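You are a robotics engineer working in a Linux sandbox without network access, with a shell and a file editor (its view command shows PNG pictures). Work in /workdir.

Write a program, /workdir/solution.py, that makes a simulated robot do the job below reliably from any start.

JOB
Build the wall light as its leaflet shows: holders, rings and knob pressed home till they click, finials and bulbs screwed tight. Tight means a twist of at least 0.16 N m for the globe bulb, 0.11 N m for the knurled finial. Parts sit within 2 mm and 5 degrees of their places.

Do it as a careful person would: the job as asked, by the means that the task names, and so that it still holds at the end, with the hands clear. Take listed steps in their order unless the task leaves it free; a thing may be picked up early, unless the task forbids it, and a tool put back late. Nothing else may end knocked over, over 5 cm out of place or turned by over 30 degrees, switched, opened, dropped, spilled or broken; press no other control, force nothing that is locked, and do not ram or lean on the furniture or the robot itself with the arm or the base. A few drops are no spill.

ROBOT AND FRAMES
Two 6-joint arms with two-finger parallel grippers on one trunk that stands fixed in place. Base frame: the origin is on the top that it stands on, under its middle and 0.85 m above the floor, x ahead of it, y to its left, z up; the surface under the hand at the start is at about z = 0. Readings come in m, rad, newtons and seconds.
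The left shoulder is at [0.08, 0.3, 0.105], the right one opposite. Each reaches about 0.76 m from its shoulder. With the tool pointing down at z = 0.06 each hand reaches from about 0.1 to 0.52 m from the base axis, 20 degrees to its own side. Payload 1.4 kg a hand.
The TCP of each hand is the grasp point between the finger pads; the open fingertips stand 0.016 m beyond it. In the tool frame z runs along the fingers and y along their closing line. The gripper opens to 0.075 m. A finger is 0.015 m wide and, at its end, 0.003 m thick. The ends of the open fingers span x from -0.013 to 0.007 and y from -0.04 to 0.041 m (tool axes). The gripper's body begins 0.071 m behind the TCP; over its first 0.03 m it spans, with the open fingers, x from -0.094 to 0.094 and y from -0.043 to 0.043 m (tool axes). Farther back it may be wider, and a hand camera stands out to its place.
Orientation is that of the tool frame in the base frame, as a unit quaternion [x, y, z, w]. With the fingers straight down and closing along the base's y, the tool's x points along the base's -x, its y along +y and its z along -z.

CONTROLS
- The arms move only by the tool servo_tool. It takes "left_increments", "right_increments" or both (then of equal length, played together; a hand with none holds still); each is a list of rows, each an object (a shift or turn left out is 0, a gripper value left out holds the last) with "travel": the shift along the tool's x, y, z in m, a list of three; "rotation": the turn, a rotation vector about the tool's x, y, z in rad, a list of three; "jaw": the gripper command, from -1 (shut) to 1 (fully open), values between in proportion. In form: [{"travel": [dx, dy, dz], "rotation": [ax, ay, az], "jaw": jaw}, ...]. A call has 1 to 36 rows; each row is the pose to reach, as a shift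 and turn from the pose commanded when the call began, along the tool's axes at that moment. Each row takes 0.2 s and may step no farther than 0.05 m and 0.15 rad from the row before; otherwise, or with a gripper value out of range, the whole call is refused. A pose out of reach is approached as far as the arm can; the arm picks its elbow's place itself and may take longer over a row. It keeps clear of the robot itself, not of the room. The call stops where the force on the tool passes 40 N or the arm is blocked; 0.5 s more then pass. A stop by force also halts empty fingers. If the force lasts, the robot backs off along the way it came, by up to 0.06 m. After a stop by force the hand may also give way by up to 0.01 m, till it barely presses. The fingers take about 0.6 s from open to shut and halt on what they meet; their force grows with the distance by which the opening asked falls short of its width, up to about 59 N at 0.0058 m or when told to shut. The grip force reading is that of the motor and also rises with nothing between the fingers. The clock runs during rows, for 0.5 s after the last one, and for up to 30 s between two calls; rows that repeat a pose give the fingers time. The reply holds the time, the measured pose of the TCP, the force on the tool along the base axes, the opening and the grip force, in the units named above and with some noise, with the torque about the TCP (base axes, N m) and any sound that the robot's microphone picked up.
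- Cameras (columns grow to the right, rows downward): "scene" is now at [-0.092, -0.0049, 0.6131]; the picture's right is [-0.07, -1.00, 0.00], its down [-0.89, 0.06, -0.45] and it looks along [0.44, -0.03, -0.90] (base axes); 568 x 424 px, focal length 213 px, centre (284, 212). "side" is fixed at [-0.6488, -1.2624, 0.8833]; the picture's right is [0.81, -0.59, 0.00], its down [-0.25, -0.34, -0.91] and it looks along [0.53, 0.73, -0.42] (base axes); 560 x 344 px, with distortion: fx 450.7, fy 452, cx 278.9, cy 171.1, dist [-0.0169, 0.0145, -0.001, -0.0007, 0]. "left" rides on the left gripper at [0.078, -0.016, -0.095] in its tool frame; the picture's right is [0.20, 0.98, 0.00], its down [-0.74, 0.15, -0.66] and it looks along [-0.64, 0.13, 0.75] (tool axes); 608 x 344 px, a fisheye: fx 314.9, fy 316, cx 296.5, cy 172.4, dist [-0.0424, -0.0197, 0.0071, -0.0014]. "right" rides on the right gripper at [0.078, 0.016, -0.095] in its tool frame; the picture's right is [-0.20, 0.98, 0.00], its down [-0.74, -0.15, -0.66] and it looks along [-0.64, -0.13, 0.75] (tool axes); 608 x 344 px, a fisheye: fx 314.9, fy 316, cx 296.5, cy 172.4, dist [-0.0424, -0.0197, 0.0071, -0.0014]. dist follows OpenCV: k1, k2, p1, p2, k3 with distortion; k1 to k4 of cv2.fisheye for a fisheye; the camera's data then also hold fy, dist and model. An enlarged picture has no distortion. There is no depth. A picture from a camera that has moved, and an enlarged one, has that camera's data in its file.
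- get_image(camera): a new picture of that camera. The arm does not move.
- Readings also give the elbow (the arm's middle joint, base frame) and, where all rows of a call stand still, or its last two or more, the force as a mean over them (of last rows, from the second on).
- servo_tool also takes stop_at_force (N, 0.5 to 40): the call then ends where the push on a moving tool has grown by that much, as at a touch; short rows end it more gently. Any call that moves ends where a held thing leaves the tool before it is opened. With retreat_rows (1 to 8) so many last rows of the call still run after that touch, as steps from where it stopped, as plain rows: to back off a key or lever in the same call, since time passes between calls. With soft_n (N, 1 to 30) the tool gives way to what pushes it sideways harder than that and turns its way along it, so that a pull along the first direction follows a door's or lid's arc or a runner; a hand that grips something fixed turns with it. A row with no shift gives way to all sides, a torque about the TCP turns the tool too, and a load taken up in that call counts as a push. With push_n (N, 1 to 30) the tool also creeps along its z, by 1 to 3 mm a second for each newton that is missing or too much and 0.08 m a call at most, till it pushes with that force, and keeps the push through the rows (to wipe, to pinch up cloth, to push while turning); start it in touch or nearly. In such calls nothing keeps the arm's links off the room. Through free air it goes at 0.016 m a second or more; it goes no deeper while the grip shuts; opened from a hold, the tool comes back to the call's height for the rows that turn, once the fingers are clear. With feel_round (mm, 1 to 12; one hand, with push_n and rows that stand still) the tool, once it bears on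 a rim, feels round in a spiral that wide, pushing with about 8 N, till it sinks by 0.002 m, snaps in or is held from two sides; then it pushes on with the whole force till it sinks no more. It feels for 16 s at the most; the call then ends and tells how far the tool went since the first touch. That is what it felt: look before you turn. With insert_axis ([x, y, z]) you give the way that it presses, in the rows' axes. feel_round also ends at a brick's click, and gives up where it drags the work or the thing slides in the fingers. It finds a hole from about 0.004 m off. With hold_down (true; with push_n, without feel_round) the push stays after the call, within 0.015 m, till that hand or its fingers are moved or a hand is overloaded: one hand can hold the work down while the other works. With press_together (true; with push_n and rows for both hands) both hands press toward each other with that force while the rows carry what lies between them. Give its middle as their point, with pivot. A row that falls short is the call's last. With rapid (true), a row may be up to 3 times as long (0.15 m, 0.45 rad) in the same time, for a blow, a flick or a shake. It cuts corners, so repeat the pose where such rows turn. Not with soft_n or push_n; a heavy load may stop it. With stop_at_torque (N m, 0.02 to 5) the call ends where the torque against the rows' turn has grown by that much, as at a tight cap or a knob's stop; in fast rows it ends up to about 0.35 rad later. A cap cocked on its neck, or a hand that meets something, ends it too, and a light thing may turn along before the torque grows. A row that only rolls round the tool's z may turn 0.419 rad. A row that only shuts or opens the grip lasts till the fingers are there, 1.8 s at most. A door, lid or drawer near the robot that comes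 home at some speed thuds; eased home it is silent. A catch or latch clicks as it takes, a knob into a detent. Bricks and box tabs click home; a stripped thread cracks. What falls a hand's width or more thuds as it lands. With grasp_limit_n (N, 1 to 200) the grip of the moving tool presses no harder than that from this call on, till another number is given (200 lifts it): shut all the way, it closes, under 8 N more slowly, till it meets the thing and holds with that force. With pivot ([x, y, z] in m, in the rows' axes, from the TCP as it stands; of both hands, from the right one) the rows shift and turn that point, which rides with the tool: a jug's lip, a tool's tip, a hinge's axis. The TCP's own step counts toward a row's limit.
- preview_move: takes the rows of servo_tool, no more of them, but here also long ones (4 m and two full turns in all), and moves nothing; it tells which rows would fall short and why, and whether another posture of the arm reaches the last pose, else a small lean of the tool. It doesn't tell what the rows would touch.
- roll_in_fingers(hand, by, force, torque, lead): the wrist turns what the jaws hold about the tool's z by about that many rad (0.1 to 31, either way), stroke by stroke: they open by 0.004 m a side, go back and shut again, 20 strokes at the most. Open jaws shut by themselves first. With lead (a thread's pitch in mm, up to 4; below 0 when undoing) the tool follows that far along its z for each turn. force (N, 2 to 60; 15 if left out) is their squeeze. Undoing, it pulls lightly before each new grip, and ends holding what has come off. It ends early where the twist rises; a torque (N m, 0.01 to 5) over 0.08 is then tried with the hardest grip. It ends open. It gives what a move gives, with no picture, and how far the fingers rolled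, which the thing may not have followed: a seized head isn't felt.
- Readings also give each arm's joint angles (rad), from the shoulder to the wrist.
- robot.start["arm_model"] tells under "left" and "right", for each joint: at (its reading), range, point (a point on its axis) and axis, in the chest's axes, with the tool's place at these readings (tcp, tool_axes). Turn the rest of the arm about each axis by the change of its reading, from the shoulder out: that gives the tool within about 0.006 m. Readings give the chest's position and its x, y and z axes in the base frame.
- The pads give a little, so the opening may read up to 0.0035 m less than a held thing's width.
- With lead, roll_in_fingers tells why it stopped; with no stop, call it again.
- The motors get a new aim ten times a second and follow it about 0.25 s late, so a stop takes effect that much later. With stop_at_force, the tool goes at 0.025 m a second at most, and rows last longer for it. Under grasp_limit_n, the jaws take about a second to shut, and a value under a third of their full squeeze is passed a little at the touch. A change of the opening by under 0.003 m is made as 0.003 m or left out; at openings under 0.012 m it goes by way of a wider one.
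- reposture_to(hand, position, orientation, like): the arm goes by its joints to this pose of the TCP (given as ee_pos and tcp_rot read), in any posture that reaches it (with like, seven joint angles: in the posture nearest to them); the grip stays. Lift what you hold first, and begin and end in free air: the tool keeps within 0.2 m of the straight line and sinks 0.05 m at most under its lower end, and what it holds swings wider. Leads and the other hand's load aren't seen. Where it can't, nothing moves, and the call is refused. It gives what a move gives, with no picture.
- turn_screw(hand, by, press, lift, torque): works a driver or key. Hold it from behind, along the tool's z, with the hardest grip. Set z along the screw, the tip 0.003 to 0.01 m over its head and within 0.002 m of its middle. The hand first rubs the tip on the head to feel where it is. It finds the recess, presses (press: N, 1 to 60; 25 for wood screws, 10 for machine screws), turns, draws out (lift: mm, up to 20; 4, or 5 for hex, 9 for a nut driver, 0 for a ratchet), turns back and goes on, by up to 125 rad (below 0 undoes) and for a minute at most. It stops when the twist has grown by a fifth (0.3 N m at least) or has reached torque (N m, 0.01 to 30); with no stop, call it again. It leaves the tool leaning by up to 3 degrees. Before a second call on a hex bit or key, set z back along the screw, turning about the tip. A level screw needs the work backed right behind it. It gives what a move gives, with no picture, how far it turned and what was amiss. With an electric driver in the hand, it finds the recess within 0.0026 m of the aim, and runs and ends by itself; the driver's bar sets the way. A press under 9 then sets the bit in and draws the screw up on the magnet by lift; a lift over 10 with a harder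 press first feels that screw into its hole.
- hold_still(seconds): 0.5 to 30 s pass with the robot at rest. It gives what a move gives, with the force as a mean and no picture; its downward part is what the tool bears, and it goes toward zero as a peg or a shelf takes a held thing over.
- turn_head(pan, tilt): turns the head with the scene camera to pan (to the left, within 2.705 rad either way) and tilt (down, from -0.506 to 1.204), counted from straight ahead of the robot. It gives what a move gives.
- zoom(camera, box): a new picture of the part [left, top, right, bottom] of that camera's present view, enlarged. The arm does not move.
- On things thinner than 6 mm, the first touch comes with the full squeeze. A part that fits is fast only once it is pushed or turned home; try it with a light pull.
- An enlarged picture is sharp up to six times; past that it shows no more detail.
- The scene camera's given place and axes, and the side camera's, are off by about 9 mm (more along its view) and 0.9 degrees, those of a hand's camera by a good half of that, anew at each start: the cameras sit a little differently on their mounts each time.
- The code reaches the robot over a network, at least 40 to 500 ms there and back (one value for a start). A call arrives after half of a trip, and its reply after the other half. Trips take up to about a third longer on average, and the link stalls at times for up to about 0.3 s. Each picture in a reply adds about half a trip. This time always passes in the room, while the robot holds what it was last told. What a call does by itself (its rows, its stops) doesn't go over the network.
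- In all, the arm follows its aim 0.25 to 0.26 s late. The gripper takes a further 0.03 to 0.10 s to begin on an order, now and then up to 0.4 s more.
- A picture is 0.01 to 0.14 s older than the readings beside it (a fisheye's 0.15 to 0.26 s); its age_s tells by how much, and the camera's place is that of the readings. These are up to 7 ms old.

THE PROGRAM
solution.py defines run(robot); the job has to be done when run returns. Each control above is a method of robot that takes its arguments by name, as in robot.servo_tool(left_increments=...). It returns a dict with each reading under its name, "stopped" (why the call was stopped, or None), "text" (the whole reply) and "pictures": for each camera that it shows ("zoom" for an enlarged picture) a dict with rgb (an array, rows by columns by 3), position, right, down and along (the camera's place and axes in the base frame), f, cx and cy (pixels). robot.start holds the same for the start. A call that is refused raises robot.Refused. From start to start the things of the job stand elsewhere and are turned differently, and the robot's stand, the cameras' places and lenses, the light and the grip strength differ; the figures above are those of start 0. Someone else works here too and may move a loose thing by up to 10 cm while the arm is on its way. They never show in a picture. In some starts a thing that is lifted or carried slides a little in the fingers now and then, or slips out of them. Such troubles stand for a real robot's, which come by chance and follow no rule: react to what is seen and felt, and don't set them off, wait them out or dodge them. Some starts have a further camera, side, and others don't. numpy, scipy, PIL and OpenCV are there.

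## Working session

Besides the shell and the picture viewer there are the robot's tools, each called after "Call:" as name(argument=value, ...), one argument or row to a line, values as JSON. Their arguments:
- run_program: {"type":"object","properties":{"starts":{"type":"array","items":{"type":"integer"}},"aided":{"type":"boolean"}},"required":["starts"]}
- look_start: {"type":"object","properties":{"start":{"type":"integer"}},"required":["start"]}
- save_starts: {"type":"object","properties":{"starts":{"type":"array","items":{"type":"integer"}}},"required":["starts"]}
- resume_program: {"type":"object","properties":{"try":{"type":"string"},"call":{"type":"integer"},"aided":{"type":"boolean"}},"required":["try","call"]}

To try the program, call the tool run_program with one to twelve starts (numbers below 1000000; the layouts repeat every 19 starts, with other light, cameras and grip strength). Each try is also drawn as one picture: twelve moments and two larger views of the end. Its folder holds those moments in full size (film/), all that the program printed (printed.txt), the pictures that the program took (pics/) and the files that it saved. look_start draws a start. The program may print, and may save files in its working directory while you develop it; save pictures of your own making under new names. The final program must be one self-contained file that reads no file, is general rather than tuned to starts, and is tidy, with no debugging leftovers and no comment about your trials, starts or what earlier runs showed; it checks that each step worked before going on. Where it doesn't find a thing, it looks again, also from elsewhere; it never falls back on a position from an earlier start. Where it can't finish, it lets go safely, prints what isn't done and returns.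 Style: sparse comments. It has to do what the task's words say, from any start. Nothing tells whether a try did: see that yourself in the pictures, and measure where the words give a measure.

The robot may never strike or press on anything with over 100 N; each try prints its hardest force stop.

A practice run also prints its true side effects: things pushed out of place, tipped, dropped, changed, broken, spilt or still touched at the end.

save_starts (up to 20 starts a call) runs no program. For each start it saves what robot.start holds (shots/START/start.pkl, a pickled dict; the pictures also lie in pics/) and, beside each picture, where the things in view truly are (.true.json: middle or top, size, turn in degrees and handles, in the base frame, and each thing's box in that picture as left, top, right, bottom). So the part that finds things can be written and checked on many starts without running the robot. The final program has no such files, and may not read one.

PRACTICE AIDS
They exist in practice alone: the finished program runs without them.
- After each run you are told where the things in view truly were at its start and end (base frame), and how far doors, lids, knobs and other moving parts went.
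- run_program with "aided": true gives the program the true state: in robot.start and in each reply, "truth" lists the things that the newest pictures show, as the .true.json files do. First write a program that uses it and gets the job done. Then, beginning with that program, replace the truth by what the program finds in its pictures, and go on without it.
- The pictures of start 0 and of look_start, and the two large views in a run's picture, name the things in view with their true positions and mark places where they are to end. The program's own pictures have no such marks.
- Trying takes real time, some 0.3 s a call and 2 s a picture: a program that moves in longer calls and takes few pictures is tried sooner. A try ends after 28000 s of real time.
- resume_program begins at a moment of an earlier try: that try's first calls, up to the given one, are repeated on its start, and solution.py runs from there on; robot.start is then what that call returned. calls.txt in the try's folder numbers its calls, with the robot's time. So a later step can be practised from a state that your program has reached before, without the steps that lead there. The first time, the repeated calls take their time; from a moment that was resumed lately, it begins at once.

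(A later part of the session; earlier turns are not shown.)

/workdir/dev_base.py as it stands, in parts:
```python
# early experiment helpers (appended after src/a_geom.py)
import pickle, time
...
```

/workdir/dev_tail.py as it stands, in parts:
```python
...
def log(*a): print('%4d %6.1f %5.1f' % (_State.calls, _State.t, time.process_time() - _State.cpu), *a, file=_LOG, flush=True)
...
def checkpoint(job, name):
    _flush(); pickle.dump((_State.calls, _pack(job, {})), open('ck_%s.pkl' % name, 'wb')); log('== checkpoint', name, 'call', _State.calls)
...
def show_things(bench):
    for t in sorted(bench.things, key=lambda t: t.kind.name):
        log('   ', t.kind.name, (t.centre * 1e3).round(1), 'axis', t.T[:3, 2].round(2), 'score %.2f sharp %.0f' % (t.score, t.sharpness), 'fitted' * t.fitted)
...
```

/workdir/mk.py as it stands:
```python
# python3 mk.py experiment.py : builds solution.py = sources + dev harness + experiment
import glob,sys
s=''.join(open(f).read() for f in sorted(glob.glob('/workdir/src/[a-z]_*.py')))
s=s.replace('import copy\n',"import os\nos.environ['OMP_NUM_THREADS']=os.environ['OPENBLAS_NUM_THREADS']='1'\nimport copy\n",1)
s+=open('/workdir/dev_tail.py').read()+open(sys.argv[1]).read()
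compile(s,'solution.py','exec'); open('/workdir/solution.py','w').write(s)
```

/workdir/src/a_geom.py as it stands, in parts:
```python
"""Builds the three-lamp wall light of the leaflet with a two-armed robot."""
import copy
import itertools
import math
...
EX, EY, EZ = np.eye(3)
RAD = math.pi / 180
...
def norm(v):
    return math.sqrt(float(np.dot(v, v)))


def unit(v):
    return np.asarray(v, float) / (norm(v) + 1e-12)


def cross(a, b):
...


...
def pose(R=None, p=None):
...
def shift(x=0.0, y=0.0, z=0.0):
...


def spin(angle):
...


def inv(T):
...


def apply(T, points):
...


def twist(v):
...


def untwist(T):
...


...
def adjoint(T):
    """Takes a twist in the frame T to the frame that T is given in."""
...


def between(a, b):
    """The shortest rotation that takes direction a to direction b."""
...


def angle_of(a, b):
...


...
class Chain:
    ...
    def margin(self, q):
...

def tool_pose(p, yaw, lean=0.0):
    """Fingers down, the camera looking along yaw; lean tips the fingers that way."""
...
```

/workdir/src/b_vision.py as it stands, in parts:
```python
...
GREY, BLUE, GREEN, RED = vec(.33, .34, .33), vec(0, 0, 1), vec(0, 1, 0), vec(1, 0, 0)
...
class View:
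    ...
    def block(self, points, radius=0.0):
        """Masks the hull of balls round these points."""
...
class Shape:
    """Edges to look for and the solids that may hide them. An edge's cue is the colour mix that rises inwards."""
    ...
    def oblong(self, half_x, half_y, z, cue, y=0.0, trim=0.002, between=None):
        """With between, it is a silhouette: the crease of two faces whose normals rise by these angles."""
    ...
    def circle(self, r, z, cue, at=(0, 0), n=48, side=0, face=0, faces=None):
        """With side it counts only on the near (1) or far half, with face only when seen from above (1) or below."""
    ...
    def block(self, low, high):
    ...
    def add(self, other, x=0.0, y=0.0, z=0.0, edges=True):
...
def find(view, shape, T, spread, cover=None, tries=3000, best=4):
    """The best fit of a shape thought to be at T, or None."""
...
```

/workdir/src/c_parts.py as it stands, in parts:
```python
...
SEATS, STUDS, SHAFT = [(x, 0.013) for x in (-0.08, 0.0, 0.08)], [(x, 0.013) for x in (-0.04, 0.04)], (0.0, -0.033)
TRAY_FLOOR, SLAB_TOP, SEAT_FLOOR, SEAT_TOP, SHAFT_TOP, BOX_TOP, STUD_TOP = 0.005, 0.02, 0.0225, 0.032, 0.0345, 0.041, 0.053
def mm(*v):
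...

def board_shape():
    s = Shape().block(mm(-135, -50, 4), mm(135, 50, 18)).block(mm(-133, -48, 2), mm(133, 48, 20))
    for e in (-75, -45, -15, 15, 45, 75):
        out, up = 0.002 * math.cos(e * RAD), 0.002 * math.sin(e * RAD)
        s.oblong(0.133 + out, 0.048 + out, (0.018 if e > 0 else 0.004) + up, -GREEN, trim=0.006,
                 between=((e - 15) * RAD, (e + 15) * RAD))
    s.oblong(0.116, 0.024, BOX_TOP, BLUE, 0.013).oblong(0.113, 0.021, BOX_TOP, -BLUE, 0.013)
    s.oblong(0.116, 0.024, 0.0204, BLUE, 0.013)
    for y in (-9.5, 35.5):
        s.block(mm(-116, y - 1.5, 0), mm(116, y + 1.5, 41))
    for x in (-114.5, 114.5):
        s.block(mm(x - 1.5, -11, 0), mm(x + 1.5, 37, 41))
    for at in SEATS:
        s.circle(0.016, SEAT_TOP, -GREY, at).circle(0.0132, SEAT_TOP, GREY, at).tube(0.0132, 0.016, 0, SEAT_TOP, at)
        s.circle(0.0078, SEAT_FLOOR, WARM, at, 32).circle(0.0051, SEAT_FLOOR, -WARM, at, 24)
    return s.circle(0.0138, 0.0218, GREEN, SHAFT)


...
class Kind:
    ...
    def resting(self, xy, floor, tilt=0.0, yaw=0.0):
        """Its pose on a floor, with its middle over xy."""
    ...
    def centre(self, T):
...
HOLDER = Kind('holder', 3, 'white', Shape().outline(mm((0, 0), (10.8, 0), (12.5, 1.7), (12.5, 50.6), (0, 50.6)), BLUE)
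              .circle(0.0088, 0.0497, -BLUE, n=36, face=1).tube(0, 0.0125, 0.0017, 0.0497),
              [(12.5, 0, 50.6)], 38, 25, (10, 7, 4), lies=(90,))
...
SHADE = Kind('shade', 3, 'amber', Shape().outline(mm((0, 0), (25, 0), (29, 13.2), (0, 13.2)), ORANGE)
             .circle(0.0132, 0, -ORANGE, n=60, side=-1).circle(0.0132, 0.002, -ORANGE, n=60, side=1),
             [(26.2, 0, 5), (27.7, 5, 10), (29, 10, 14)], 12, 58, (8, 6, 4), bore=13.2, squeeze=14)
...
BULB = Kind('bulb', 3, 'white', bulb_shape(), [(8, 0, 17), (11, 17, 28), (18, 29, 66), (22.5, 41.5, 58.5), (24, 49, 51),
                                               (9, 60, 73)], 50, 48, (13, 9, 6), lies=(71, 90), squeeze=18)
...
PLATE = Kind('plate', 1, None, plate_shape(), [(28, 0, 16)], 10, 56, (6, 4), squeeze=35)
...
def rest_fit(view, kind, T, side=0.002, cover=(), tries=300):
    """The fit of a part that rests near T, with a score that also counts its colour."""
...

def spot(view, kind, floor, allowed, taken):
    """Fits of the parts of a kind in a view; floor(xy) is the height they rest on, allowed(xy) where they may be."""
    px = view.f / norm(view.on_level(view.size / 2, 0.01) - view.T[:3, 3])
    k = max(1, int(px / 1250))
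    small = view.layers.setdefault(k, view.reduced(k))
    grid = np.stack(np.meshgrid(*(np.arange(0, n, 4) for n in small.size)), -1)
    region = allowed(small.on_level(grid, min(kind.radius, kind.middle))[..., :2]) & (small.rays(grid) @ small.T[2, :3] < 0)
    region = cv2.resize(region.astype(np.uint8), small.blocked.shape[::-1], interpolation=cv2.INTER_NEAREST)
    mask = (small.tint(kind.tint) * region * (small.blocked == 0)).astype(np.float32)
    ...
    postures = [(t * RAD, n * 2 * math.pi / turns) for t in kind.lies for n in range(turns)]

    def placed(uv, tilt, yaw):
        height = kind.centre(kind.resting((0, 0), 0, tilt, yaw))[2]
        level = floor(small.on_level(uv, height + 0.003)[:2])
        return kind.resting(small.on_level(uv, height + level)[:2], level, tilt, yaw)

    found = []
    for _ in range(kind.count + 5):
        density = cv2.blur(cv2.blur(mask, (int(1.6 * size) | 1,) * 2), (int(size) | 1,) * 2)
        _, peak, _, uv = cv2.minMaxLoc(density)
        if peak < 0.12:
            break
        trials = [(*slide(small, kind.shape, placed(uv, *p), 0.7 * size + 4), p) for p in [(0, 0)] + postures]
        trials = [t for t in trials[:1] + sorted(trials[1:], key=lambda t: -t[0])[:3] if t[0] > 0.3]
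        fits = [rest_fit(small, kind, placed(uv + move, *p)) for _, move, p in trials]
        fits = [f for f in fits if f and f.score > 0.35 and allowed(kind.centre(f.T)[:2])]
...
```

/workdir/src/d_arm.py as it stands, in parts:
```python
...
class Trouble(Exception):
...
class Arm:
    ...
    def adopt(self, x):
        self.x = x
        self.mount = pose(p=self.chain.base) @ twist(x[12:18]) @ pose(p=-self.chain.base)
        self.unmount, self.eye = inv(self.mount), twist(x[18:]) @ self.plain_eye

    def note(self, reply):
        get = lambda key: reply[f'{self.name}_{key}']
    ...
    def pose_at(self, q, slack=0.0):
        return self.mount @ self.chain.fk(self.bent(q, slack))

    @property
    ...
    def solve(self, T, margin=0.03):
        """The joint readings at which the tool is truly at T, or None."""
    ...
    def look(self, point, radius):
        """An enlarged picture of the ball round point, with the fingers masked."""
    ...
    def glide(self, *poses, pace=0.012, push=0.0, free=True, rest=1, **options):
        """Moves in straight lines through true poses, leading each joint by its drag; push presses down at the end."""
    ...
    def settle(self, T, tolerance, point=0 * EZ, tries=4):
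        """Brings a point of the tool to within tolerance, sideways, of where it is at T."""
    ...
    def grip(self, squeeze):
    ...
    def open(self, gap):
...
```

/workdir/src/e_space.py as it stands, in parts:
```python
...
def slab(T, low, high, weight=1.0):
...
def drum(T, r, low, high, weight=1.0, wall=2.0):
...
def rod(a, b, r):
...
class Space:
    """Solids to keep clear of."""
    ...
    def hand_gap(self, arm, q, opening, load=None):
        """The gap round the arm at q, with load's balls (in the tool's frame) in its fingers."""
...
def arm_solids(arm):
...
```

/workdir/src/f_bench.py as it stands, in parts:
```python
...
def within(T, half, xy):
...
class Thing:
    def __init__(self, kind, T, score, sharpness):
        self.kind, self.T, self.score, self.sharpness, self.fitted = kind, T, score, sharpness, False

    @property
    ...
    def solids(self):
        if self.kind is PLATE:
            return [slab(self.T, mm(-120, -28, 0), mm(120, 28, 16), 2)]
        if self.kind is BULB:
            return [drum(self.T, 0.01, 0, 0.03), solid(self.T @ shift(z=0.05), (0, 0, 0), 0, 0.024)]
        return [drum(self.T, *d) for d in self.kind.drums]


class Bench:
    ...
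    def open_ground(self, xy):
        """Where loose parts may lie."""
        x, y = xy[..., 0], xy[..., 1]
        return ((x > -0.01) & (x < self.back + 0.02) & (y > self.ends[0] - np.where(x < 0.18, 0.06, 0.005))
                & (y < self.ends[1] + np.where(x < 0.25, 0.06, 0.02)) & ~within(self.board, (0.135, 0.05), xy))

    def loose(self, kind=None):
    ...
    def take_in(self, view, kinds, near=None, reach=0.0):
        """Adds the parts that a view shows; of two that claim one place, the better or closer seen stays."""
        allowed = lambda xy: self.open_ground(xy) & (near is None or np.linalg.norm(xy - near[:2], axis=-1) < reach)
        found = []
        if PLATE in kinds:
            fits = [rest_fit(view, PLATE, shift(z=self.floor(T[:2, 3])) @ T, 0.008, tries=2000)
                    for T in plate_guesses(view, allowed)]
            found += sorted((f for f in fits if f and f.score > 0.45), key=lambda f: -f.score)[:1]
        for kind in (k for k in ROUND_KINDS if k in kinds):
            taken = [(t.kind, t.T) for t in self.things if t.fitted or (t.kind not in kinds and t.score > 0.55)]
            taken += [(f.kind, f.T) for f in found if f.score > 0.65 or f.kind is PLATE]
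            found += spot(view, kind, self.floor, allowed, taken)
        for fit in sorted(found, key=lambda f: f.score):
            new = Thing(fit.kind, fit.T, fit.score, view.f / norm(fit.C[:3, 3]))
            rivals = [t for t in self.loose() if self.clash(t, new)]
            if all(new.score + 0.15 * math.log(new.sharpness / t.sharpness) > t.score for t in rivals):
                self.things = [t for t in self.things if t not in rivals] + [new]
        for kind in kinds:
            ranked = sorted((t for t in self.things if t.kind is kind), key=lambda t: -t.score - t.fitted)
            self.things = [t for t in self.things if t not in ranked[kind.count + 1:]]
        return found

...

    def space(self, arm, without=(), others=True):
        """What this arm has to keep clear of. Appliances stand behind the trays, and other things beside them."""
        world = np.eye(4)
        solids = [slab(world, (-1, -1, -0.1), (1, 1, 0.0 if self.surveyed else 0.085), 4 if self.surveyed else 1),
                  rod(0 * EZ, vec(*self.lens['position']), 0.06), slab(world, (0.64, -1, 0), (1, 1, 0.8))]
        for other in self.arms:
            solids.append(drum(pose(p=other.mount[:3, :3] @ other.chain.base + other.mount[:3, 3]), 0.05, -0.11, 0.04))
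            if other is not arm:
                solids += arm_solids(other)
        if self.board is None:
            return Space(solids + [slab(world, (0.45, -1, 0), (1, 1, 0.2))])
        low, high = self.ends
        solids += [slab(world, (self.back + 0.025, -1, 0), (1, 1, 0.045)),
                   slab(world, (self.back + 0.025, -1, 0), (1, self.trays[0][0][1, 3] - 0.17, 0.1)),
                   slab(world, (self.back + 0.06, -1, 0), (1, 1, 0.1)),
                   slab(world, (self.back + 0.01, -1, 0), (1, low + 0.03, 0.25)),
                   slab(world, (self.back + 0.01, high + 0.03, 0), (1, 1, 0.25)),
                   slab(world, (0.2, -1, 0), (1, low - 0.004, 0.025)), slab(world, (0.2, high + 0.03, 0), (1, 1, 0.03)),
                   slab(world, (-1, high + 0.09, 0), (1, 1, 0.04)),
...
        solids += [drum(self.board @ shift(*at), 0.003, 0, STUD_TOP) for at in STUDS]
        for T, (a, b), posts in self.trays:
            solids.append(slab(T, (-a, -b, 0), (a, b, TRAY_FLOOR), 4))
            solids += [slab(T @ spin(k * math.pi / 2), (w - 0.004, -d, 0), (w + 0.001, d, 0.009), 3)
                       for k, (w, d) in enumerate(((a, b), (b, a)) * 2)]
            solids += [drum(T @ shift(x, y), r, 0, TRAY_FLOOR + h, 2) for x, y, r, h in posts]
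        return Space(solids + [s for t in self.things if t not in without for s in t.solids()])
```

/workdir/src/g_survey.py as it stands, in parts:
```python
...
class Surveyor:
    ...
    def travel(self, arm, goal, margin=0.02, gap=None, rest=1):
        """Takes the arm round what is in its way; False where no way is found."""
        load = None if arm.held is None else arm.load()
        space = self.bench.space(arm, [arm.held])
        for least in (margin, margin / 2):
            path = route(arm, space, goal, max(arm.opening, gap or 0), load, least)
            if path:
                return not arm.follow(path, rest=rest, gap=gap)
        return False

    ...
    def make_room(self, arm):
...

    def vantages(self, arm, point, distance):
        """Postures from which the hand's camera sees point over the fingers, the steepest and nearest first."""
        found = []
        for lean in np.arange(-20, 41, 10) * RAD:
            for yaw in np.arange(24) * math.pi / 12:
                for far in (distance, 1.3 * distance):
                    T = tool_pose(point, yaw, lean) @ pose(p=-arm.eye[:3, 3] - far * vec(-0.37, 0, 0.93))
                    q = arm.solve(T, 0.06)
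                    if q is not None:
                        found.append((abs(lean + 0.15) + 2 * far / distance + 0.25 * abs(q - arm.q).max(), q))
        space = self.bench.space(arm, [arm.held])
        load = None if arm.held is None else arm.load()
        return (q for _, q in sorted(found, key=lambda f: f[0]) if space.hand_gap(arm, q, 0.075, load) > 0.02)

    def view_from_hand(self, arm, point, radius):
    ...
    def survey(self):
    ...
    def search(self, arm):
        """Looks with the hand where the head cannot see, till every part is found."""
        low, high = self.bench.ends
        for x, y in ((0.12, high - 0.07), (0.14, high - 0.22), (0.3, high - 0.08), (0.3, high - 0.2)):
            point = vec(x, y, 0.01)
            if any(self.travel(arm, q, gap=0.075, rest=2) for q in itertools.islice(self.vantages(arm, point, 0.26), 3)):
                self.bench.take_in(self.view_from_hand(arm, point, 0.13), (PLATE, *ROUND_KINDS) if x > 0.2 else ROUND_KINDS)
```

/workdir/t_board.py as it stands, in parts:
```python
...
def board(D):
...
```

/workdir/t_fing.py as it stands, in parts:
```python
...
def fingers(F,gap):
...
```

```bash
cd /workdir && python3 - <<'EOF'
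s=open('src/a_geom.py').read()
s=s.replace("import copy\n","import collections\nimport copy\n")
open('src/a_geom.py','w').write(s)
s=open('mk.py').read()
s=s.replace("s=s.replace('import copy\\n',\"import os\\nos.environ['OMP_NUM_THREADS']=os.environ['OPENBLAS_NUM_THREADS']='1'\\nimport copy\\n\",1)","s=s.replace('import collections\\n',\"import os\\nos.environ['OMP_NUM_THREADS']=os.environ['OPENBLAS_NUM_THREADS']='1'\\nimport collections\\n\",1)")
open('mk.py','w').write(s)

s=open('src/c_parts.py').read()
s=s.replace('''def board_shape():
    s = Shape().block(mm(-135, -50, 4), mm(135, 50, 18)).block(mm(-133, -48, 2), mm(133, 48, 20))
''','''def board_shape(covered=False):
    s = Shape().block(mm(-135, -50, 4), mm(135, 50, 18)).block(mm(-133, -48, 2), mm(133, 48, 20))
''').replace('''    s.oblong(0.116, 0.024, BOX_TOP, BLUE, 0.013).oblong(0.113, 0.021, BOX_TOP, -BLUE, 0.013)
    s.oblong(0.116, 0.024, 0.0204, BLUE, 0.013)
''','''    s.circle(0.0138, 0.0218, GREEN, SHAFT).oblong(0.116, 0.024, 0.0204, BLUE, 0.013)
    if covered:
        return s.block(mm(-116, -11, 0), mm(116, 37, 41))
    s.oblong(0.116, 0.024, BOX_TOP, BLUE, 0.013).oblong(0.113, 0.021, BOX_TOP, -BLUE, 0.013)
''').replace("    return s.circle(0.0138, 0.0218, GREEN, SHAFT)\n","    return s\n")
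open('src/c_parts.py','w').write(s)

s=open('src/f_bench.py').read()
s=s.replace('''    def __init__(self, kind, T, score, sharpness):
        self.kind, self.T, self.score, self.sharpness, self.fitted = kind, T, score, sharpness, False
''','''    """A part; place is its pose on the board once it is fitted."""

    def __init__(self, fit):
        self.kind, self.place, self.sure = fit.kind, None, False
        self.seen(fit)

    def seen(self, fit):
        self.T, self.score, self.sharpness = fit.T, fit.score, fit.view.f / norm(fit.C[:3, 3])
        self.sure = self.sure or fit.sure

    @property
    def fitted(self):
        return self.place is not None
''')
s=s.replace("        return [drum(self.T, *d) for d in self.kind.drums]","        return [drum(self.T, *d, wall=0.003 if self.kind is SHADE else 2.0) for d in self.kind.drums]")
s=s.replace("new = Thing(fit.kind, fit.T, fit.score, view.f / norm(fit.C[:3, 3]))","new = Thing(fit)")
s=s.replace('''        return ((x > -0.01) & (x < self.back + 0.02) & (y > self.ends[0] - np.where(x < 0.18, 0.06, 0.005))
                & (y < self.ends[1] + np.where(x < 0.25, 0.06, 0.02)) & ~within(self.board, (0.135, 0.05), xy))
''','''        return ((x > -0.01) & (x < self.back + np.where(abs(y - self.board[1, 3]) < 0.17, 0.025, 0.005))
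                & (y > self.ends[0] - np.where(x < 0.18, 0.06, 0.005)) & (y < self.ends[1] + np.where(x < 0.25, 0.06, 0.02))
                & ~within(self.board, (0.135, 0.05), xy) & ~sum(within(arm.foot, (0.045, 0.105), xy) for arm in self.arms).astype(bool))

    def move_board(self, T):
        self.board = T
        for thing in self.things:
            if thing.fitted:
                thing.T = T @ thing.place

    def assembly(self):
        """The board's shape with what is fitted to it."""
        fitted = [t for t in self.things if t.fitted]
        shape = board_shape(any(t.kind is PLATE for t in fitted))
        for thing in fitted:
            shape.add(thing.kind.shape, *thing.place[:3, 3])
        return shape
''')
s=s.replace('''            solids.append(drum(pose(p=other.mount[:3, :3] @ other.chain.base + other.mount[:3, 3]), 0.05, -0.11, 0.04))
            if other is not arm:''','''            solids += [drum(other.foot, 0.05, 0, 0.145), slab(other.foot, (-0.04, -0.1, 0), (0.04, 0.1, 0.02))]
            if others and other is not arm:''')
open('src/f_bench.py','w').write(s)

s=open('src/d_arm.py').read()
s=s.replace('''        self.unmount, self.eye = inv(self.mount), twist(x[18:]) @ self.plain_eye
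''','''        self.unmount, self.eye = inv(self.mount), twist(x[18:]) @ self.plain_eye
        self.foot = shift(*apply(self.mount, self.chain.base)[:2])
''')
open('src/d_arm.py','w').write(s)
EOF
cat > src/h_handler.py <<'EOF'


# ---------------------------------------------------------------- handling

TIP, HOVER = 0.016, 0.035
Stance = collections.namedtuple('Stance', 'cost tool gap')
Plan = collections.namedtuple('Plan', 'cost arm thing clasp pick target put')


def cheapest(options):
    return min(filter(None, options), key=lambda option: option.cost, default=None)


def clasp(kind, lean, depth):
    """The tool's pose in the frame of the part that it holds."""
    return tool_pose(EZ * kind.grip, 0, lean) @ shift(x=0.002, z=depth - TIP)


def ways_round(kind, T):
    """The part's pose turned about its axis in each way that it may be taken, with a cost."""
    if kind is PLATE:
        return [(T, 0), (T @ spin(math.pi), 0)]
    if T[2, 2] > 0.9 or T[2, 2] < -0.9:
        return [(T @ spin(k * math.pi / 12), 0) for k in range(24)]
    y = unit(cross(EZ, T[:3, 2]))
    T = pose(np.c_[cross(y, T[:3, 2]), y, T[:3, 2]], T[:3, 3])
    return [(T @ spin(half + a), abs(a)) for half in (0, math.pi) for a in (0, -0.25, 0.25, -0.5, 0.5)]


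def nearest_like(kind, T, target):
    """The target, turned about its axis to be as like T as it can."""
    x = inv(target)[:3, :3] @ between(T[:3, 2], target[:3, 2]) @ T[:3, 0]
    turn = math.atan2(x[1], x[0])
    return target @ spin(round(turn / math.pi) * math.pi if kind is PLATE else turn)


class Handler(Surveyor):
    """Picks parts up and sets them down."""

    def stance(self, arm, space, kind, T, G, rise):
        """The handiest pose of the tool for a part at T, held at G, that is free for a straight rise."""
        options, best = [], None
        for turned, cost in ways_round(kind, T):
            tool = turned @ G
            q = arm.solve(tool, 0.05) if tool[2, 2] < -0.35 else None
            top = None if q is None else arm.solve(shift(z=rise) @ tool, 0.04)
            if top is not None:
                cramped = max(0, 0.15 - min(arm.chain.margin(q), arm.chain.margin(top)))
                options.append((cost + 1.5 * (1 + tool[2, 2]) + 3 * cramped + 0.1 * abs(q[5]), tool, q, top))
        for cost, tool, q, top in sorted(options, key=lambda o: o[0]):
            for extra, play in ((0, 0.016), (0.1, 0.01), (0.25, 0.006)):
                if best and cost + extra >= best.cost:
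                    break
                opening = min(0.075, kind.width + play)
                gap = space.hand_gap(arm, q, opening)
                if gap > 0.001:
                    gap = min(gap, *(space.hand_gap(arm, q + s * (top - q), opening) for s in (0.15, 0.35, 0.65, 1)))
                if gap > 0.001:
                    best = cheapest([best, Stance(cost + extra + (max(0, 0.009 - gap) / 0.008) ** 2, tool, opening)])
        return best

    def plan(self, arm, thing, target, rise, most_lean, lean_cost=1.0):
        """The handiest way for this arm to take a thing straight to target."""
        kind, space, best = thing.kind, self.bench.space(arm, [thing], others=False), None
        leans = [a * RAD for a in range(-90, 91, 6) if abs(a) <= most_lean]
        for cost, lean, depth in sorted((lean_cost * abs(a) + 0.15 * k, a, d) for a in leans for k, d in enumerate(kind.depths)):
            if best and cost >= best.cost:
                break
            G = clasp(kind, lean, depth)
            pick = self.stance(arm, space, kind, thing.T, G, HOVER)
            put = pick and self.stance(arm, space, kind, target, G, rise)
            if put:
                best = cheapest([best, Plan(cost + pick.cost + put.cost, arm, thing, G, pick, target, put)])
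        return best

    def free_spots(self, thing, arms):
        """Clear places on the bench or a tray, the handiest for these arms first."""
        bench, spots = self.bench, []
        space = Space([s for s in bench.furniture() + [s for t in bench.things if t is not thing for s in t.solids()]])
        for xy in (vec(x, y) for x in np.arange(0.1, bench.back, 0.02) for y in np.arange(*bench.ends, 0.02)):
            reach = [norm(xy - arm.foot[:2, 3]) for arm in arms]
            floors = {bench.floor(xy + d) for d in itertools.product((-0.035, 0.035), repeat=2)}
            if min(reach) > 0.17 and max(reach) < 0.44 and len(floors) == 1:
                gap = space.gap(np.array([[*xy, bench.floor(xy) + 0.025, 0.02]]))
                if gap > thing.kind.radius - 0.008:
                    spots.append((3 * max(abs(r - 0.29) for r in reach) + 15 * (Space.FAR - gap) + 0.3 * norm(xy - thing.centre[:2]), xy))
        chosen = []
        for _, xy in sorted(spots, key=lambda s: s[0]):
            if all(norm(xy - other) > 0.05 for other in chosen):
                chosen.append(xy)
        return chosen

    def detour(self, thing, worker):
        """A way to set a thing down where the working arm can take it better: standing, or else lying to be stood up."""
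        kind, floor = thing.kind, self.bench.floor
        for postures in ([(0, 0)] * (kind is not BULB), [(t * RAD, a) for t in kind.lies[:1] for a in (0, math.pi)]):
            for arm in sorted(self.arms, key=lambda a: a is not worker):
                for xy in self.free_spots(thing, {arm, worker})[:4]:
                    out = xy - worker.foot[:2, 3]
                    plan = cheapest(self.plan(arm, thing, kind.resting(xy, floor(xy), tilt, math.atan2(out[1], out[0]) + a),
                                              0.025, 90, 0.1) for tilt, a in postures)
                    if plan:
                        return plan
        return None

    def inspect(self, arm, thing):
        """Looks at a thing from close by; one that is not there is forgotten and looked for round about."""
        kind, bench = thing.kind, self.bench
        distance, radius = (0.3, 0.16) if kind is PLATE else (0.17, kind.height / 2 + 0.03)
        axis = thing.T[:3, 2] if kind is HOLDER and not thing.upright else None
        if self.stand_over(arm, thing.centre, distance, axis):
            return self.refind(arm, thing, self.view_from_hand(arm, thing.centre, radius), thorough=True)
        thing.sure = True
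        return True

    def refind(self, arm, thing, view, thorough=False):
        """Corrects a thing's pose from a close view; True where it is about as it was thought to be."""
        kind, before, bench = thing.kind, copy.copy(thing), self.bench
        fits = [rest_fit(view, kind, thing.T, 0.003, tries=1500)]
        if kind is not PLATE and (thorough or not fits[0] or fits[0].score < 0.6):
            others = [(t.kind, t.T) for t in bench.things if t is not thing and t.score > 0.55]
            fits += spot(view, kind, bench.floor, lambda xy: np.linalg.norm(xy - before.centre[:2], axis=-1) < 0.025, others, 2)
        fit = max(filter(None, fits), key=lambda f: f.score, default=None)
        log('refind', kind.name, [f and round(f.score, 2) for f in fits], fit and (kind.centre(fit.T) - before.centre) * 1e3, fit and fit.T[:3, 2], fit and fit.sure)
        if not fit or fit.score < 0.5:
            bench.things.remove(thing)
            if self.stand_over(arm, before.centre, 0.28):
                bench.take_in(self.view_from_hand(arm, before.centre, 0.15), [kind])
            return False
        thing.seen(fit)
        return norm(thing.centre - before.centre) < 0.008 and angle_of(thing.T[:3, 2], before.T[:3, 2]) < 0.25

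    def pick(self, plan):
        """Takes the planned thing; False where it has to be planned anew."""
        arm, thing, kind = plan.arm, plan.thing, plan.thing.kind
        self.make_room(arm)
        if not thing.upright and (thing.sharpness < 3500 or not thing.sure) and not self.inspect(arm, thing):
            return False
        taken = plan.pick.tool @ inv(plan.clasp)
        tool = nearest_like(kind, taken, thing.T) @ plan.clasp
        above = arm.solve(shift(z=HOVER) @ tool, 0.01)
        if above is None or not self.travel(arm, above, gap=min(0.075, plan.pick.gap + 0.02), rest=2):
            raise Trouble(f'no way to the {kind.name}')
        view = self.view_from_hand(arm, thing.centre, 0.11 if kind is PLATE else max(kind.radius, kind.height / 2) + 0.02)
        if not self.refind(arm, thing, view):
            return False
        tool = nearest_like(kind, taken, thing.T) @ plan.clasp
        reach = kind.height - kind.grip + kind.depths[0] + 0.004 if thing.upright else kind.radius + 0.012
        stopped = arm.glide(shift(z=min(reach, HOVER)) @ tool, gap=plan.pick.gap)
        arm.settle(shift(z=min(reach, HOVER)) @ tool, 0.001)
        stopped = stopped or arm.glide(shift(z=0.004) @ tool, pace=0.008) or arm.glide(tool, rest=0)
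        off = arm.tool[:3, 3] - tool[:3, 3]
        log('at part', stopped, off * 1e3, arm.force)
        if not stopped and norm(off) < 0.004:
            arm.settle(tool, 0.001, tries=2)
            hold = inv(arm.tool) @ nearest_like(kind, taken, thing.T)
            arm.grip(kind.squeeze)
            log('gripped', arm.opening, arm.reply[arm.name + '_grip_force'], (arm.tool[:3, 3] - tool[:3, 3]) * 1e3)
            if -0.005 < arm.opening - kind.width < 0.002:
                arm.held, arm.hold = thing, centred(kind, hold)
                arm.glide(shift(z=0.012) @ arm.tool, shift(z=HOVER) @ arm.tool)
                return self.holding(arm)
            arm.open(plan.pick.gap)
        arm.glide(shift(z=HOVER) @ tool)
        thing.sharpness = 1
        return False

    def holding(self, arm):
        """Is the part still in the fingers? One that has slipped out is forgotten."""
        if arm.held and arm.opening < arm.held.kind.width - 0.007:
            log('LOST', arm.held.kind.name, arm.opening)
            self.bench.things.remove(arm.held)
            arm.held = None
        return arm.held is not None

    def sight_held(self, arm):
        """Measures how the part sits in the fingers."""
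        kind = arm.held.kind
        size = 0.1 if kind is PLATE else max(kind.radius, kind.height / 2) + 0.012
        view = arm.look(apply(arm.tool @ arm.hold, EZ * kind.height / 2), size)
        view.cov = np.zeros((6, 6))
        about = adjoint(inv(arm.hold) @ pose(p=apply(arm.hold, EZ * kind.grip)))
        for doubt in (1, 4):
            spread = about * vec(0.0012 * doubt, 0.0005, 0.001 * doubt, 0.008, 0.03 * doubt, 0.008)
            fit = find(view, kind.shape, view.T @ inv(arm.eye) @ arm.hold, spread, tries=1500 * doubt)
            log('held', kind.name, fit and round(fit.quality, 2), fit and fit.count, fit and np.linalg.solve(about, untwist(inv(arm.hold) @ arm.eye @ fit.C)) * 1e3)
            if fit and fit.quality > 0.5:
                arm.hold = arm.eye @ fit.C
                return True
        return False

    def carry(self, plan, rise):
        """Brings the held part over its target and measures it there."""
        arm = plan.arm
        above = arm.solve(shift(z=rise) @ plan.put.tool, 0.01)
        arrived = self.travel(arm, above, rest=2)
        if not self.holding(arm):
            return False
        if not arrived:
            raise Trouble(f'no way to bring the {plan.thing.kind.name}')
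        self.sight_held(arm)
        return True

    def tool_for(self, arm, target):
        """The tool's pose, the nearest to its present one, that puts the held part at target."""
        return nearest_like(arm.held.kind, arm.tool @ arm.hold, target) @ inv(arm.hold)

    def release(self, arm, gap, rise):
        thing, tool = arm.held, arm.tool
        thing.T, arm.held = tool @ arm.hold, None
        arm.open(gap)
        arm.glide(shift(z=0.01) @ tool, shift(z=rise) @ tool)

    def set_down(self, plan):
        arm, thing = plan.arm, plan.thing
        if self.carry(plan, 0.025):
            tool = self.tool_for(arm, plan.target)
            arm.glide(shift(z=0.005) @ tool)
            arm.settle(shift(z=0.005) @ tool, 0.002, tries=2)
            arm.glide(shift(z=-0.002) @ tool, pace=0.004, free=False)
            log('set down', (arm.tool[:3, 3] - tool[:3, 3]) * 1e3, arm.force)
            self.release(arm, plan.put.gap, 0.025)
            thing.T = shift(*(thing.centre - thing.kind.centre(plan.target))[:2]) @ plan.target

    def fetch(self, kind, target, rise, most_lean):
        """Ends with a part of this kind in a hand that can set it at target."""
        worker = min(self.arms, key=lambda arm: norm(arm.foot[:2, 3] - target[:2, 3]))
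        for _ in range(12):
            things = self.candidates(kind)
            plan = cheapest(self.plan(arm, thing, target, rise, most_lean) for thing in things for arm in self.arms)
            direct = plan is not None
            plan = plan or next(filter(None, (self.detour(thing, worker) for thing in things)), None)
            if plan is None:
                raise Trouble(f'no way to take the {kind.name}')
            log('plan', kind.name, plan.arm.name, 'direct' * direct, 'cost %.2f' % plan.cost, plan.thing.centre * 1e3, 'lean %.0f' % (math.asin(plan.clasp[0, 2]) / RAD), plan.pick.cost, plan.pick.gap, plan.put.cost, plan.put.gap, plan.target[:3, 3] * 1e3)
            if self.pick(plan):
                if direct:
                    return plan
                self.set_down(plan)
        raise Trouble(f'the {kind.name} will not come to hand')

    def candidates(self, kind):
        things = [t for t in self.bench.loose(kind) if t.score > 0.5]
        if not things:
            raise Trouble(f'no {kind.name} is to be found')
        return sorted(things, key=lambda t: -t.score)


def centred(kind, hold):
    """How a part at hold, in the tool's frame, sits once the fingers have shut on it."""
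    at = apply(hold, EZ * kind.grip)
    R = hold[:3, :3]
    if kind is PLATE:
        R = between(R[:, 1], EY * np.sign(R[1, 1])) @ R
    elif kind is not BULB:
        R = between(R[:, 2], unit(R[:, 2] * (1, 0, 1))) @ R
    return pose(R, at * (1, 0, 1)) @ shift(z=-kind.grip)
EOF
python3 - <<'EOF'
s=open('/workdir/src/f_bench.py').read()
a=s.index('    def space(self, arm')
s=s[:a]+'''    def furniture(self):
        """What stands on the bench besides the parts. Appliances stand behind the trays, and other things beside them."""
        world = np.eye(4)
        solids = [rod(0 * EZ, vec(*self.lens['position']), 0.06), slab(world, (0.64, -1, 0), (1, 1, 0.8))]
        for arm in self.arms:
            solids += [drum(arm.foot, 0.05, 0, 0.145), slab(arm.foot, (-0.04, -0.1, 0), (0.04, 0.1, 0.02))]
        if self.board is None:
            return solids + [slab(world, (0.45, -1, 0), (1, 1, 0.2))]
        low, high = self.ends
        solids += [slab(world, (self.back + 0.025, -1, 0), (1, 1, 0.045)),
                   slab(world, (self.back + 0.025, -1, 0), (1, self.trays[0][0][1, 3] - 0.17, 0.1)),
                   slab(world, (self.back + 0.06, -1, 0), (1, 1, 0.1)),
                   slab(world, (self.back + 0.01, -1, 0), (1, low + 0.03, 0.25)),
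                   slab(world, (self.back + 0.01, high + 0.03, 0), (1, 1, 0.25)),
                   slab(world, (0.2, -1, 0), (1, low - 0.004, 0.025)), slab(world, (0.2, high + 0.03, 0), (1, 1, 0.03)),
                   slab(world, (-1, high + 0.09, 0), (1, 1, 0.04)),
                   slab(self.board, mm(-135, -50, 0), mm(135, 50, 20), 2),
                   slab(self.board, mm(-116, -11, 0), mm(116, 37, 41), 2),
                   drum(self.board @ shift(*SHAFT), 0.003, 0, SHAFT_TOP)]
        solids += [drum(self.board @ shift(*at), 0.003, 0, STUD_TOP) for at in STUDS]
        return solids + [drum(T @ shift(x, y), r, 0, TRAY_FLOOR + h, 2) for T, _, posts in self.trays for x, y, r, h in posts]

    def space(self, arm, without=(), others=True):
        """What this arm has to keep clear of; till the parts are known, that is all that is low."""
        solids = [slab(np.eye(4), (-1, -1, -0.1), (1, 1, 0.0 if self.surveyed else 0.085), 4 if self.surveyed else 1)]
        solids += [s for other in self.arms if others and other is not arm for s in arm_solids(other)]
        for T, (a, b), _ in self.trays:
            solids.append(slab(T, (-a, -b, 0), (a, b, TRAY_FLOOR), 4))
            solids += [slab(T @ spin(k * math.pi / 2), (w - 0.004, -d, 0), (w + 0.001, d, 0.012), 3)
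                       for k, (w, d) in enumerate(((a, b), (b, a)) * 2)]
        return Space(solids + self.furniture() + [s for t in self.things if t not in without for s in t.solids()])
'''
open('/workdir/src/f_bench.py','w').write(s)
s=open('/workdir/src/h_handler.py').read()
s=s.replace("Space([s for s in bench.furniture() + [s for t in bench.things if t is not thing for s in t.solids()]])","Space(bench.furniture() + [s for t in bench.things if t is not thing for s in t.solids()])")
open('/workdir/src/h_handler.py','w').write(s)
s=open('/workdir/src/c_parts.py').read()
s=s.replace("def spot(view, kind, floor, allowed, taken):","def spot(view, kind, floor, allowed, taken, most=8):").replace("for _ in range(kind.count + 5):","for _ in range(most):")
open('/workdir/src/c_parts.py','w').write(s)
s=open('/workdir/src/g_survey.py').read()
s=s.replace('''    def vantages(self, arm, point, distance):
        """Postures from which the hand's camera sees point over the fingers, the steepest and nearest first."""
''','''    def stand_over(self, arm, point, distance, axis=None):
        """Goes where the hand's camera sees point over the fingers: steeply, or aslant along an axis."""
''').replace('''                        found.append((abs(lean + 0.15) + 2 * far / distance + 0.25 * abs(q - arm.q).max(), q))
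''','''                        slant = 0 if axis is None else 3 * max(0, 0.5 - abs(T[:3, :3] @ vec(-0.37, 0, 0.93) @ axis))
                        found.append((abs(lean + 0.15) + 2 * far / distance + 0.25 * abs(q - arm.q).max() + slant, q))
''').replace('''        return (q for _, q in sorted(found, key=lambda f: f[0]) if space.hand_gap(arm, q, 0.075, load) > 0.02)
''','''        clear = (q for _, q in sorted(found, key=lambda f: f[0]) if space.hand_gap(arm, q, 0.075) > 0.02)
        return any(self.travel(arm, q, gap=0.075, rest=2) for q in itertools.islice(clear, 3))
''').replace('''        space = self.bench.space(arm, [arm.held])
        load = None if arm.held is None else arm.load()
        clear''','''        space = self.bench.space(arm)
        clear''').replace("if any(self.travel(arm, q, gap=0.075, rest=2) for q in itertools.islice(self.vantages(arm, point, 0.26), 3)):","if self.stand_over(arm, point, 0.26):")
open('/workdir/src/g_survey.py','w').write(s)
EOF
cat > ex/survey.py <<'EOF'
def develop(robot):
    job = Handler(robot)
    job.survey()
    show_things(job.bench)
    checkpoint(job, 'survey')
EOF
python3 mk.py ex/survey.py
```

```text
(no output)
```

Call:
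run_program(
  starts=[11,0],
)

```text
start 11: the program ran to its end; ended at 172 s after 78 calls; force stops 0; side effects: none; picture: runs/014_start11/film.png
truly, at the start (base frame, m): light backboard middle [0.283, 0.189, 0.027], turned 37.0 degrees; rosette middle [0.305, 0.405, 0.011], turned -90.0 degrees; amber shade middle [0.238, -0.024, 0.012], turned -90.0 degrees; rosette middle [0.305, 0.483, 0.011], turned -90.0 degrees; amber shade middle [0.243, -0.125, 0.012], turned -5.0 degrees; rosette middle [0.305, 0.561, 0.011], turned -90.0 degrees; amber shade middle [0.238, -0.2, 0.012], turned -90.0 degrees; cover plate middle [0.408, 0.49, 0.013], turned -90.0 degrees; lamp holder middle [0.106, 0.531, 0.013], turned -166.0 degrees; shade ring middle [0.318, -0.024, 0.013], turned -90.0 degrees; globe bulb middle [0.377, -0.002, 0.028], turned -86.0 degrees; lamp holder middle [0.077, 0.599, 0.013], turned -41.0 degrees; shade ring middle [0.311, -0.118, 0.013], turned 96.0 degrees; globe bulb middle [0.396, -0.108, 0.042], turned -90.0 degrees; lamp holder middle [0.235, 0.518, 0.031], turned -90.0 degrees; shade ring middle [0.318, -0.184, 0.013], turned -90.0 degrees
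truly, at the end (base frame, m): light backboard middle [0.283, 0.189, 0.027], turned 37.0 degrees; rosette middle [0.305, 0.405, 0.011], turned -90.0 degrees; amber shade middle [0.238, -0.024, 0.012], turned -90.0 degrees; rosette middle [0.305, 0.483, 0.011], turned -90.0 degrees; amber shade middle [0.243, -0.125, 0.012], turned -5.0 degrees; rosette middle [0.305, 0.561, 0.011], turned -90.0 degrees; amber shade middle [0.238, -0.2, 0.012], turned -90.0 degrees; cover plate middle [0.408, 0.49, 0.013], turned -90.0 degrees; lamp holder middle [0.106, 0.531, 0.013], turned -166.0 degrees; shade ring middle [0.318, -0.024, 0.013], turned -90.0 degrees; globe bulb middle [0.377, -0.002, 0.028], turned -86.0 degrees; lamp holder middle [0.077, 0.599, 0.013], turned -41.0 degrees; shade ring middle [0.311, -0.118, 0.013], turned 96.0 degrees; globe bulb middle [0.396, -0.108, 0.042], turned -90.0 degrees; lamp holder middle [0.235, 0.518, 0.031], turned -90.0 degrees; shade ring middle [0.318, -0.184, 0.013], turned -90.0 degrees

start 0: the program ran to its end; ended at 181 s after 77 calls; force stops 0; side effects: none; picture: runs/014_start0/film.png
truly, at the start (base frame, m): light backboard middle [0.351, -0.002, 0.027], turned -78.0 degrees; rosette middle [0.328, 0.198, 0.011], turned 145.0 degrees; amber shade middle [0.238, -0.224, 0.012], turned -90.0 degrees; rosette middle [0.305, 0.297, 0.011], turned 105.0 degrees; amber shade middle [0.238, -0.312, 0.012], turned -90.0 degrees; rosette middle [0.236, 0.198, 0.011], turned -114.0 degrees; amber shade middle [0.238, -0.4, 0.012], turned -90.0 degrees; cover plate middle [0.408, 0.29, 0.013], turned -90.0 degrees; lamp holder middle [0.09, 0.153, 0.013], turned 66.0 degrees; shade ring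 middle [0.312, -0.231, 0.013], turned -163.0 degrees; globe bulb middle [0.428, -0.226, 0.024], turned 28.0 degrees; lamp holder middle [0.158, 0.361, 0.013], turned 125.0 degrees; shade ring middle [0.337, -0.3, 0.013], turned -175.0 degrees; globe bulb middle [0.396, -0.308, 0.042], turned -90.0 degrees; lamp holder middle [0.235, 0.318, 0.031], turned -90.0 degrees; shade ring middle [0.323, -0.409, 0.013], turned 26.0 degrees
truly, at the end (base frame, m): light backboard middle [0.351, -0.002, 0.027], turned -78.0 degrees; rosette middle [0.328, 0.198, 0.011], turned 145.0 degrees; amber shade middle [0.238, -0.224, 0.012], turned -90.0 degrees; rosette middle [0.305, 0.297, 0.011], turned 105.0 degrees; amber shade middle [0.238, -0.312, 0.012], turned -90.0 degrees; rosette middle [0.236, 0.198, 0.011], turned -114.0 degrees; amber shade middle [0.238, -0.4, 0.012], turned -90.0 degrees; cover plate middle [0.408, 0.29, 0.013], turned -90.0 degrees; lamp holder middle [0.09, 0.153, 0.013], turned 66.0 degrees; shade ring middle [0.312, -0.231, 0.013], turned -163.0 degrees; globe bulb middle [0.428, -0.226, 0.024], turned 28.0 degrees; lamp holder middle [0.158, 0.361, 0.013], turned 125.0 degrees; shade ring middle [0.337, -0.3, 0.013], turned -175.0 degrees; globe bulb middle [0.396, -0.308, 0.042], turned -90.0 degrees; lamp holder middle [0.235, 0.318, 0.031], turned -90.0 degrees; shade ring middle [0.323, -0.409, 0.013], turned 26.0 degrees
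```

```bash
cd /workdir && for s in 11 0; do grep -A40 "model left" runs/014_start$s/log.txt | cut -c1-200; done
```

```text
  61  133.7  18.5 model left [ -2.99  -7.54  -9.54 -31.76 -23.89 -25.04   0.     1.63   3.04   2.43  10.06   0.   -18.98   9.12  -1.25   0.68 -11.62   2.07  -1.87   2.16 -10.27   2.09   4.5    0.78] [
  78  172.4  40.2     bulb [451.4 102.4  50. ] axis [-0.01  0.01  1.  ] score 0.43 sharp 1519 
  78  172.4  40.2     bulb [ 381.1 -183.1   56. ] axis [-0.01  0.    1.  ] score 0.88 sharp 1485 
  78  172.4  40.2     bulb [349.8   8.8  30.1] axis [-0.97  0.21  0.1 ] score 0.89 sharp 1546 
  78  172.4  40.2     bulb [381.  -99.3  56.4] axis [-0.01  0.    1.  ] score 0.94 sharp 1518 
  78  172.4  40.2     finial [244.9 406.6  13.6] axis [-0.29  0.95  0.1 ] score 0.83 sharp 1806 
  78  172.4  40.2     finial [264.  592.2  14.8] axis [-0.97 -0.24  0.09] score 0.95 sharp 1606 
  78  172.4  40.2     finial [233.8 386.4  14.7] axis [-0.98 -0.04  0.22] score 0.40 sharp 1561 
  78  172.4  40.2     holder [ 93.8 538.4  15.5] axis [ 0.97  0.26 -0.03] score 1.00 sharp 2063 
  78  172.4  40.2     holder [ 65.4 606.1  14.9] axis [-0.75  0.66 -0.02] score 1.00 sharp 1919 
  78  172.4  40.2     holder [222.8 526.9  30.7] axis [0. 0. 1.] score 0.91 sharp 1878 
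  78  172.4  40.2     knob [110.9 363.7  10.7] axis [-1.    0.02 -0.04] score 0.76 sharp 1645 
  78  172.4  40.2     knob [161.7 389.2   9.1] axis [-0. -0.  1.] score 0.97 sharp 1681 
  78  172.4  40.2     plate [393.4 496.8  15.7] axis [-0.01 -0.    1.  ] score 1.00 sharp 1561 
  78  172.4  40.2     ring [305.1 -15.8  11.9] axis [ 0. -0.  1.] score 0.95 sharp 1706 
  78  172.4  40.2     ring [ 304.8 -175.7   11.6] axis [-0. -0.  1.] score 0.75 sharp 1565 
  78  172.4  40.2     ring [ 298.  -109.7   11.7] axis [ 0. -0.  1.] score 0.76 sharp 1603 
  78  172.4  40.2     rosette [292.3 569.5  10.1] axis [ 0. -0.  1.] score 0.95 sharp 1953 
  78  172.4  40.2     rosette [291.5 413.1   9. ] axis [0. 0. 1.] score 0.90 sharp 1878 
  78  172.4  40.2     rosette [291.5 491.5   9.2] axis [0. 0. 1.] score 1.00 sharp 1948 
  78  172.4  40.2     shade [225.1 -15.7  11.4] axis [-0. -0.  1.] score 1.00 sharp 1801 
  78  172.4  40.2     shade [ 230.4 -117.    10.5] axis [-0. -0.  1.] score 0.65 sharp 1671 
  78  172.4  40.2     shade [ 224.6 -191.8   11.5] axis [-0. -0.  1.] score 0.91 sharp 1636 
  78  172.4  40.3 == checkpoint survey call 78
  78  172.4  40.3 end
  62  142.1  18.4 model left [-12.32  12.38 -22.29  83.16 -45.77  68.73   0.     1.22   1.84   4.41  12.05   0.    -0.63  -1.03  -8.59   2.37 -29.77   8.56   3.03   3.77  -4.99   2.84   2.46  -3.01] [
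  77  180.9  37.2     bulb [ 416.9 -241.9   30.4] axis [ 0.15 -0.97  0.18] score 0.88 sharp 1585 
  77  180.9  37.2     bulb [ 421.4 -398.1   29.4] axis [ 0.57 -0.75  0.34] score 0.89 sharp 1489 
  77  180.9  37.2     bulb [ 386.  -311.2   57.1] axis [-0.01  0.    1.  ] score 0.90 sharp 1524 
  77  180.9  37.2     finial [281.2 350.5  14.1] axis [-0.78 -0.61  0.14] score 0.53 sharp 1534 
  77  180.9  37.2     finial [293.5 363.3  14. ] axis [0.66 0.74 0.11] score 0.39 sharp 1979 
  77  180.9  37.2     finial [293.7 385.6  14. ] axis [-0.96 -0.28  0.06] score 0.85 sharp 2010 
  77  180.9  37.2     holder [141.9 352.6  14. ] axis [-0.59  0.81  0.02] score 0.99 sharp 1461 
  77  180.9  37.2     holder [ 75.4 145.6  14.8] axis [-0.39 -0.92  0.  ] score 1.00 sharp 1904 
  77  180.9  37.2     holder [217.9 312.1  32.1] axis [ 0. -0.  1.] score 0.99 sharp 1832 
  77  180.9  37.2     knob [ 383.6 -394.    15. ] axis [ 0.7  -0.71  0.  ] score 0.48 sharp 1487 
  77  180.9  37.2     knob [146.7 188.1   8.8] axis [0. 0. 1.] score 1.00 sharp 1557 
  77  180.9  37.2     plate [391.1 285.5  13.8] axis [0. 0. 1.] score 1.00 sharp 1833 
  77  180.9  37.2     ring [ 303.  -236.6   12.2] axis [ 0. -0.  1.] score 0.76 sharp 1660 
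  77  180.9  37.2     ring [ 315.8 -415.1   13. ] axis [0. 0. 1.] score 0.77 sharp 1508 
  77  180.9  37.2     ring [ 328.3 -305.2   13. ] axis [0. 0. 1.] score 0.80 sharp 1586 
  77  180.9  37.2     rosette [221.9 191.4  12. ] axis [-0.  0.  1.] score 0.97 sharp 1786 
  77  180.9  37.2     rosette [312.6 191.6  10.9] axis [0. 0. 1.] score 0.99 sharp 1550 
  77  180.9  37.2     rosette [287.8 291.6  12.3] axis [ 0. -0.  1.] score 1.00 sharp 1979 
  77  180.9  37.2     shade [ 231.  -407.7   12.3] axis [0. 0. 1.] score 0.68 sharp 1587 
  77  180.9  37.2     shade [ 230.3 -319.3   11.7] axis [0. 0. 1.] score 0.73 sharp 1671 
  77  180.9  37.2     shade [ 229.3 -230.7   11.6] axis [-0.  0.  1.] score 0.84 sharp 1509 
  77  180.9  37.2 == checkpoint survey call 77
  77  180.9  37.2 end
```

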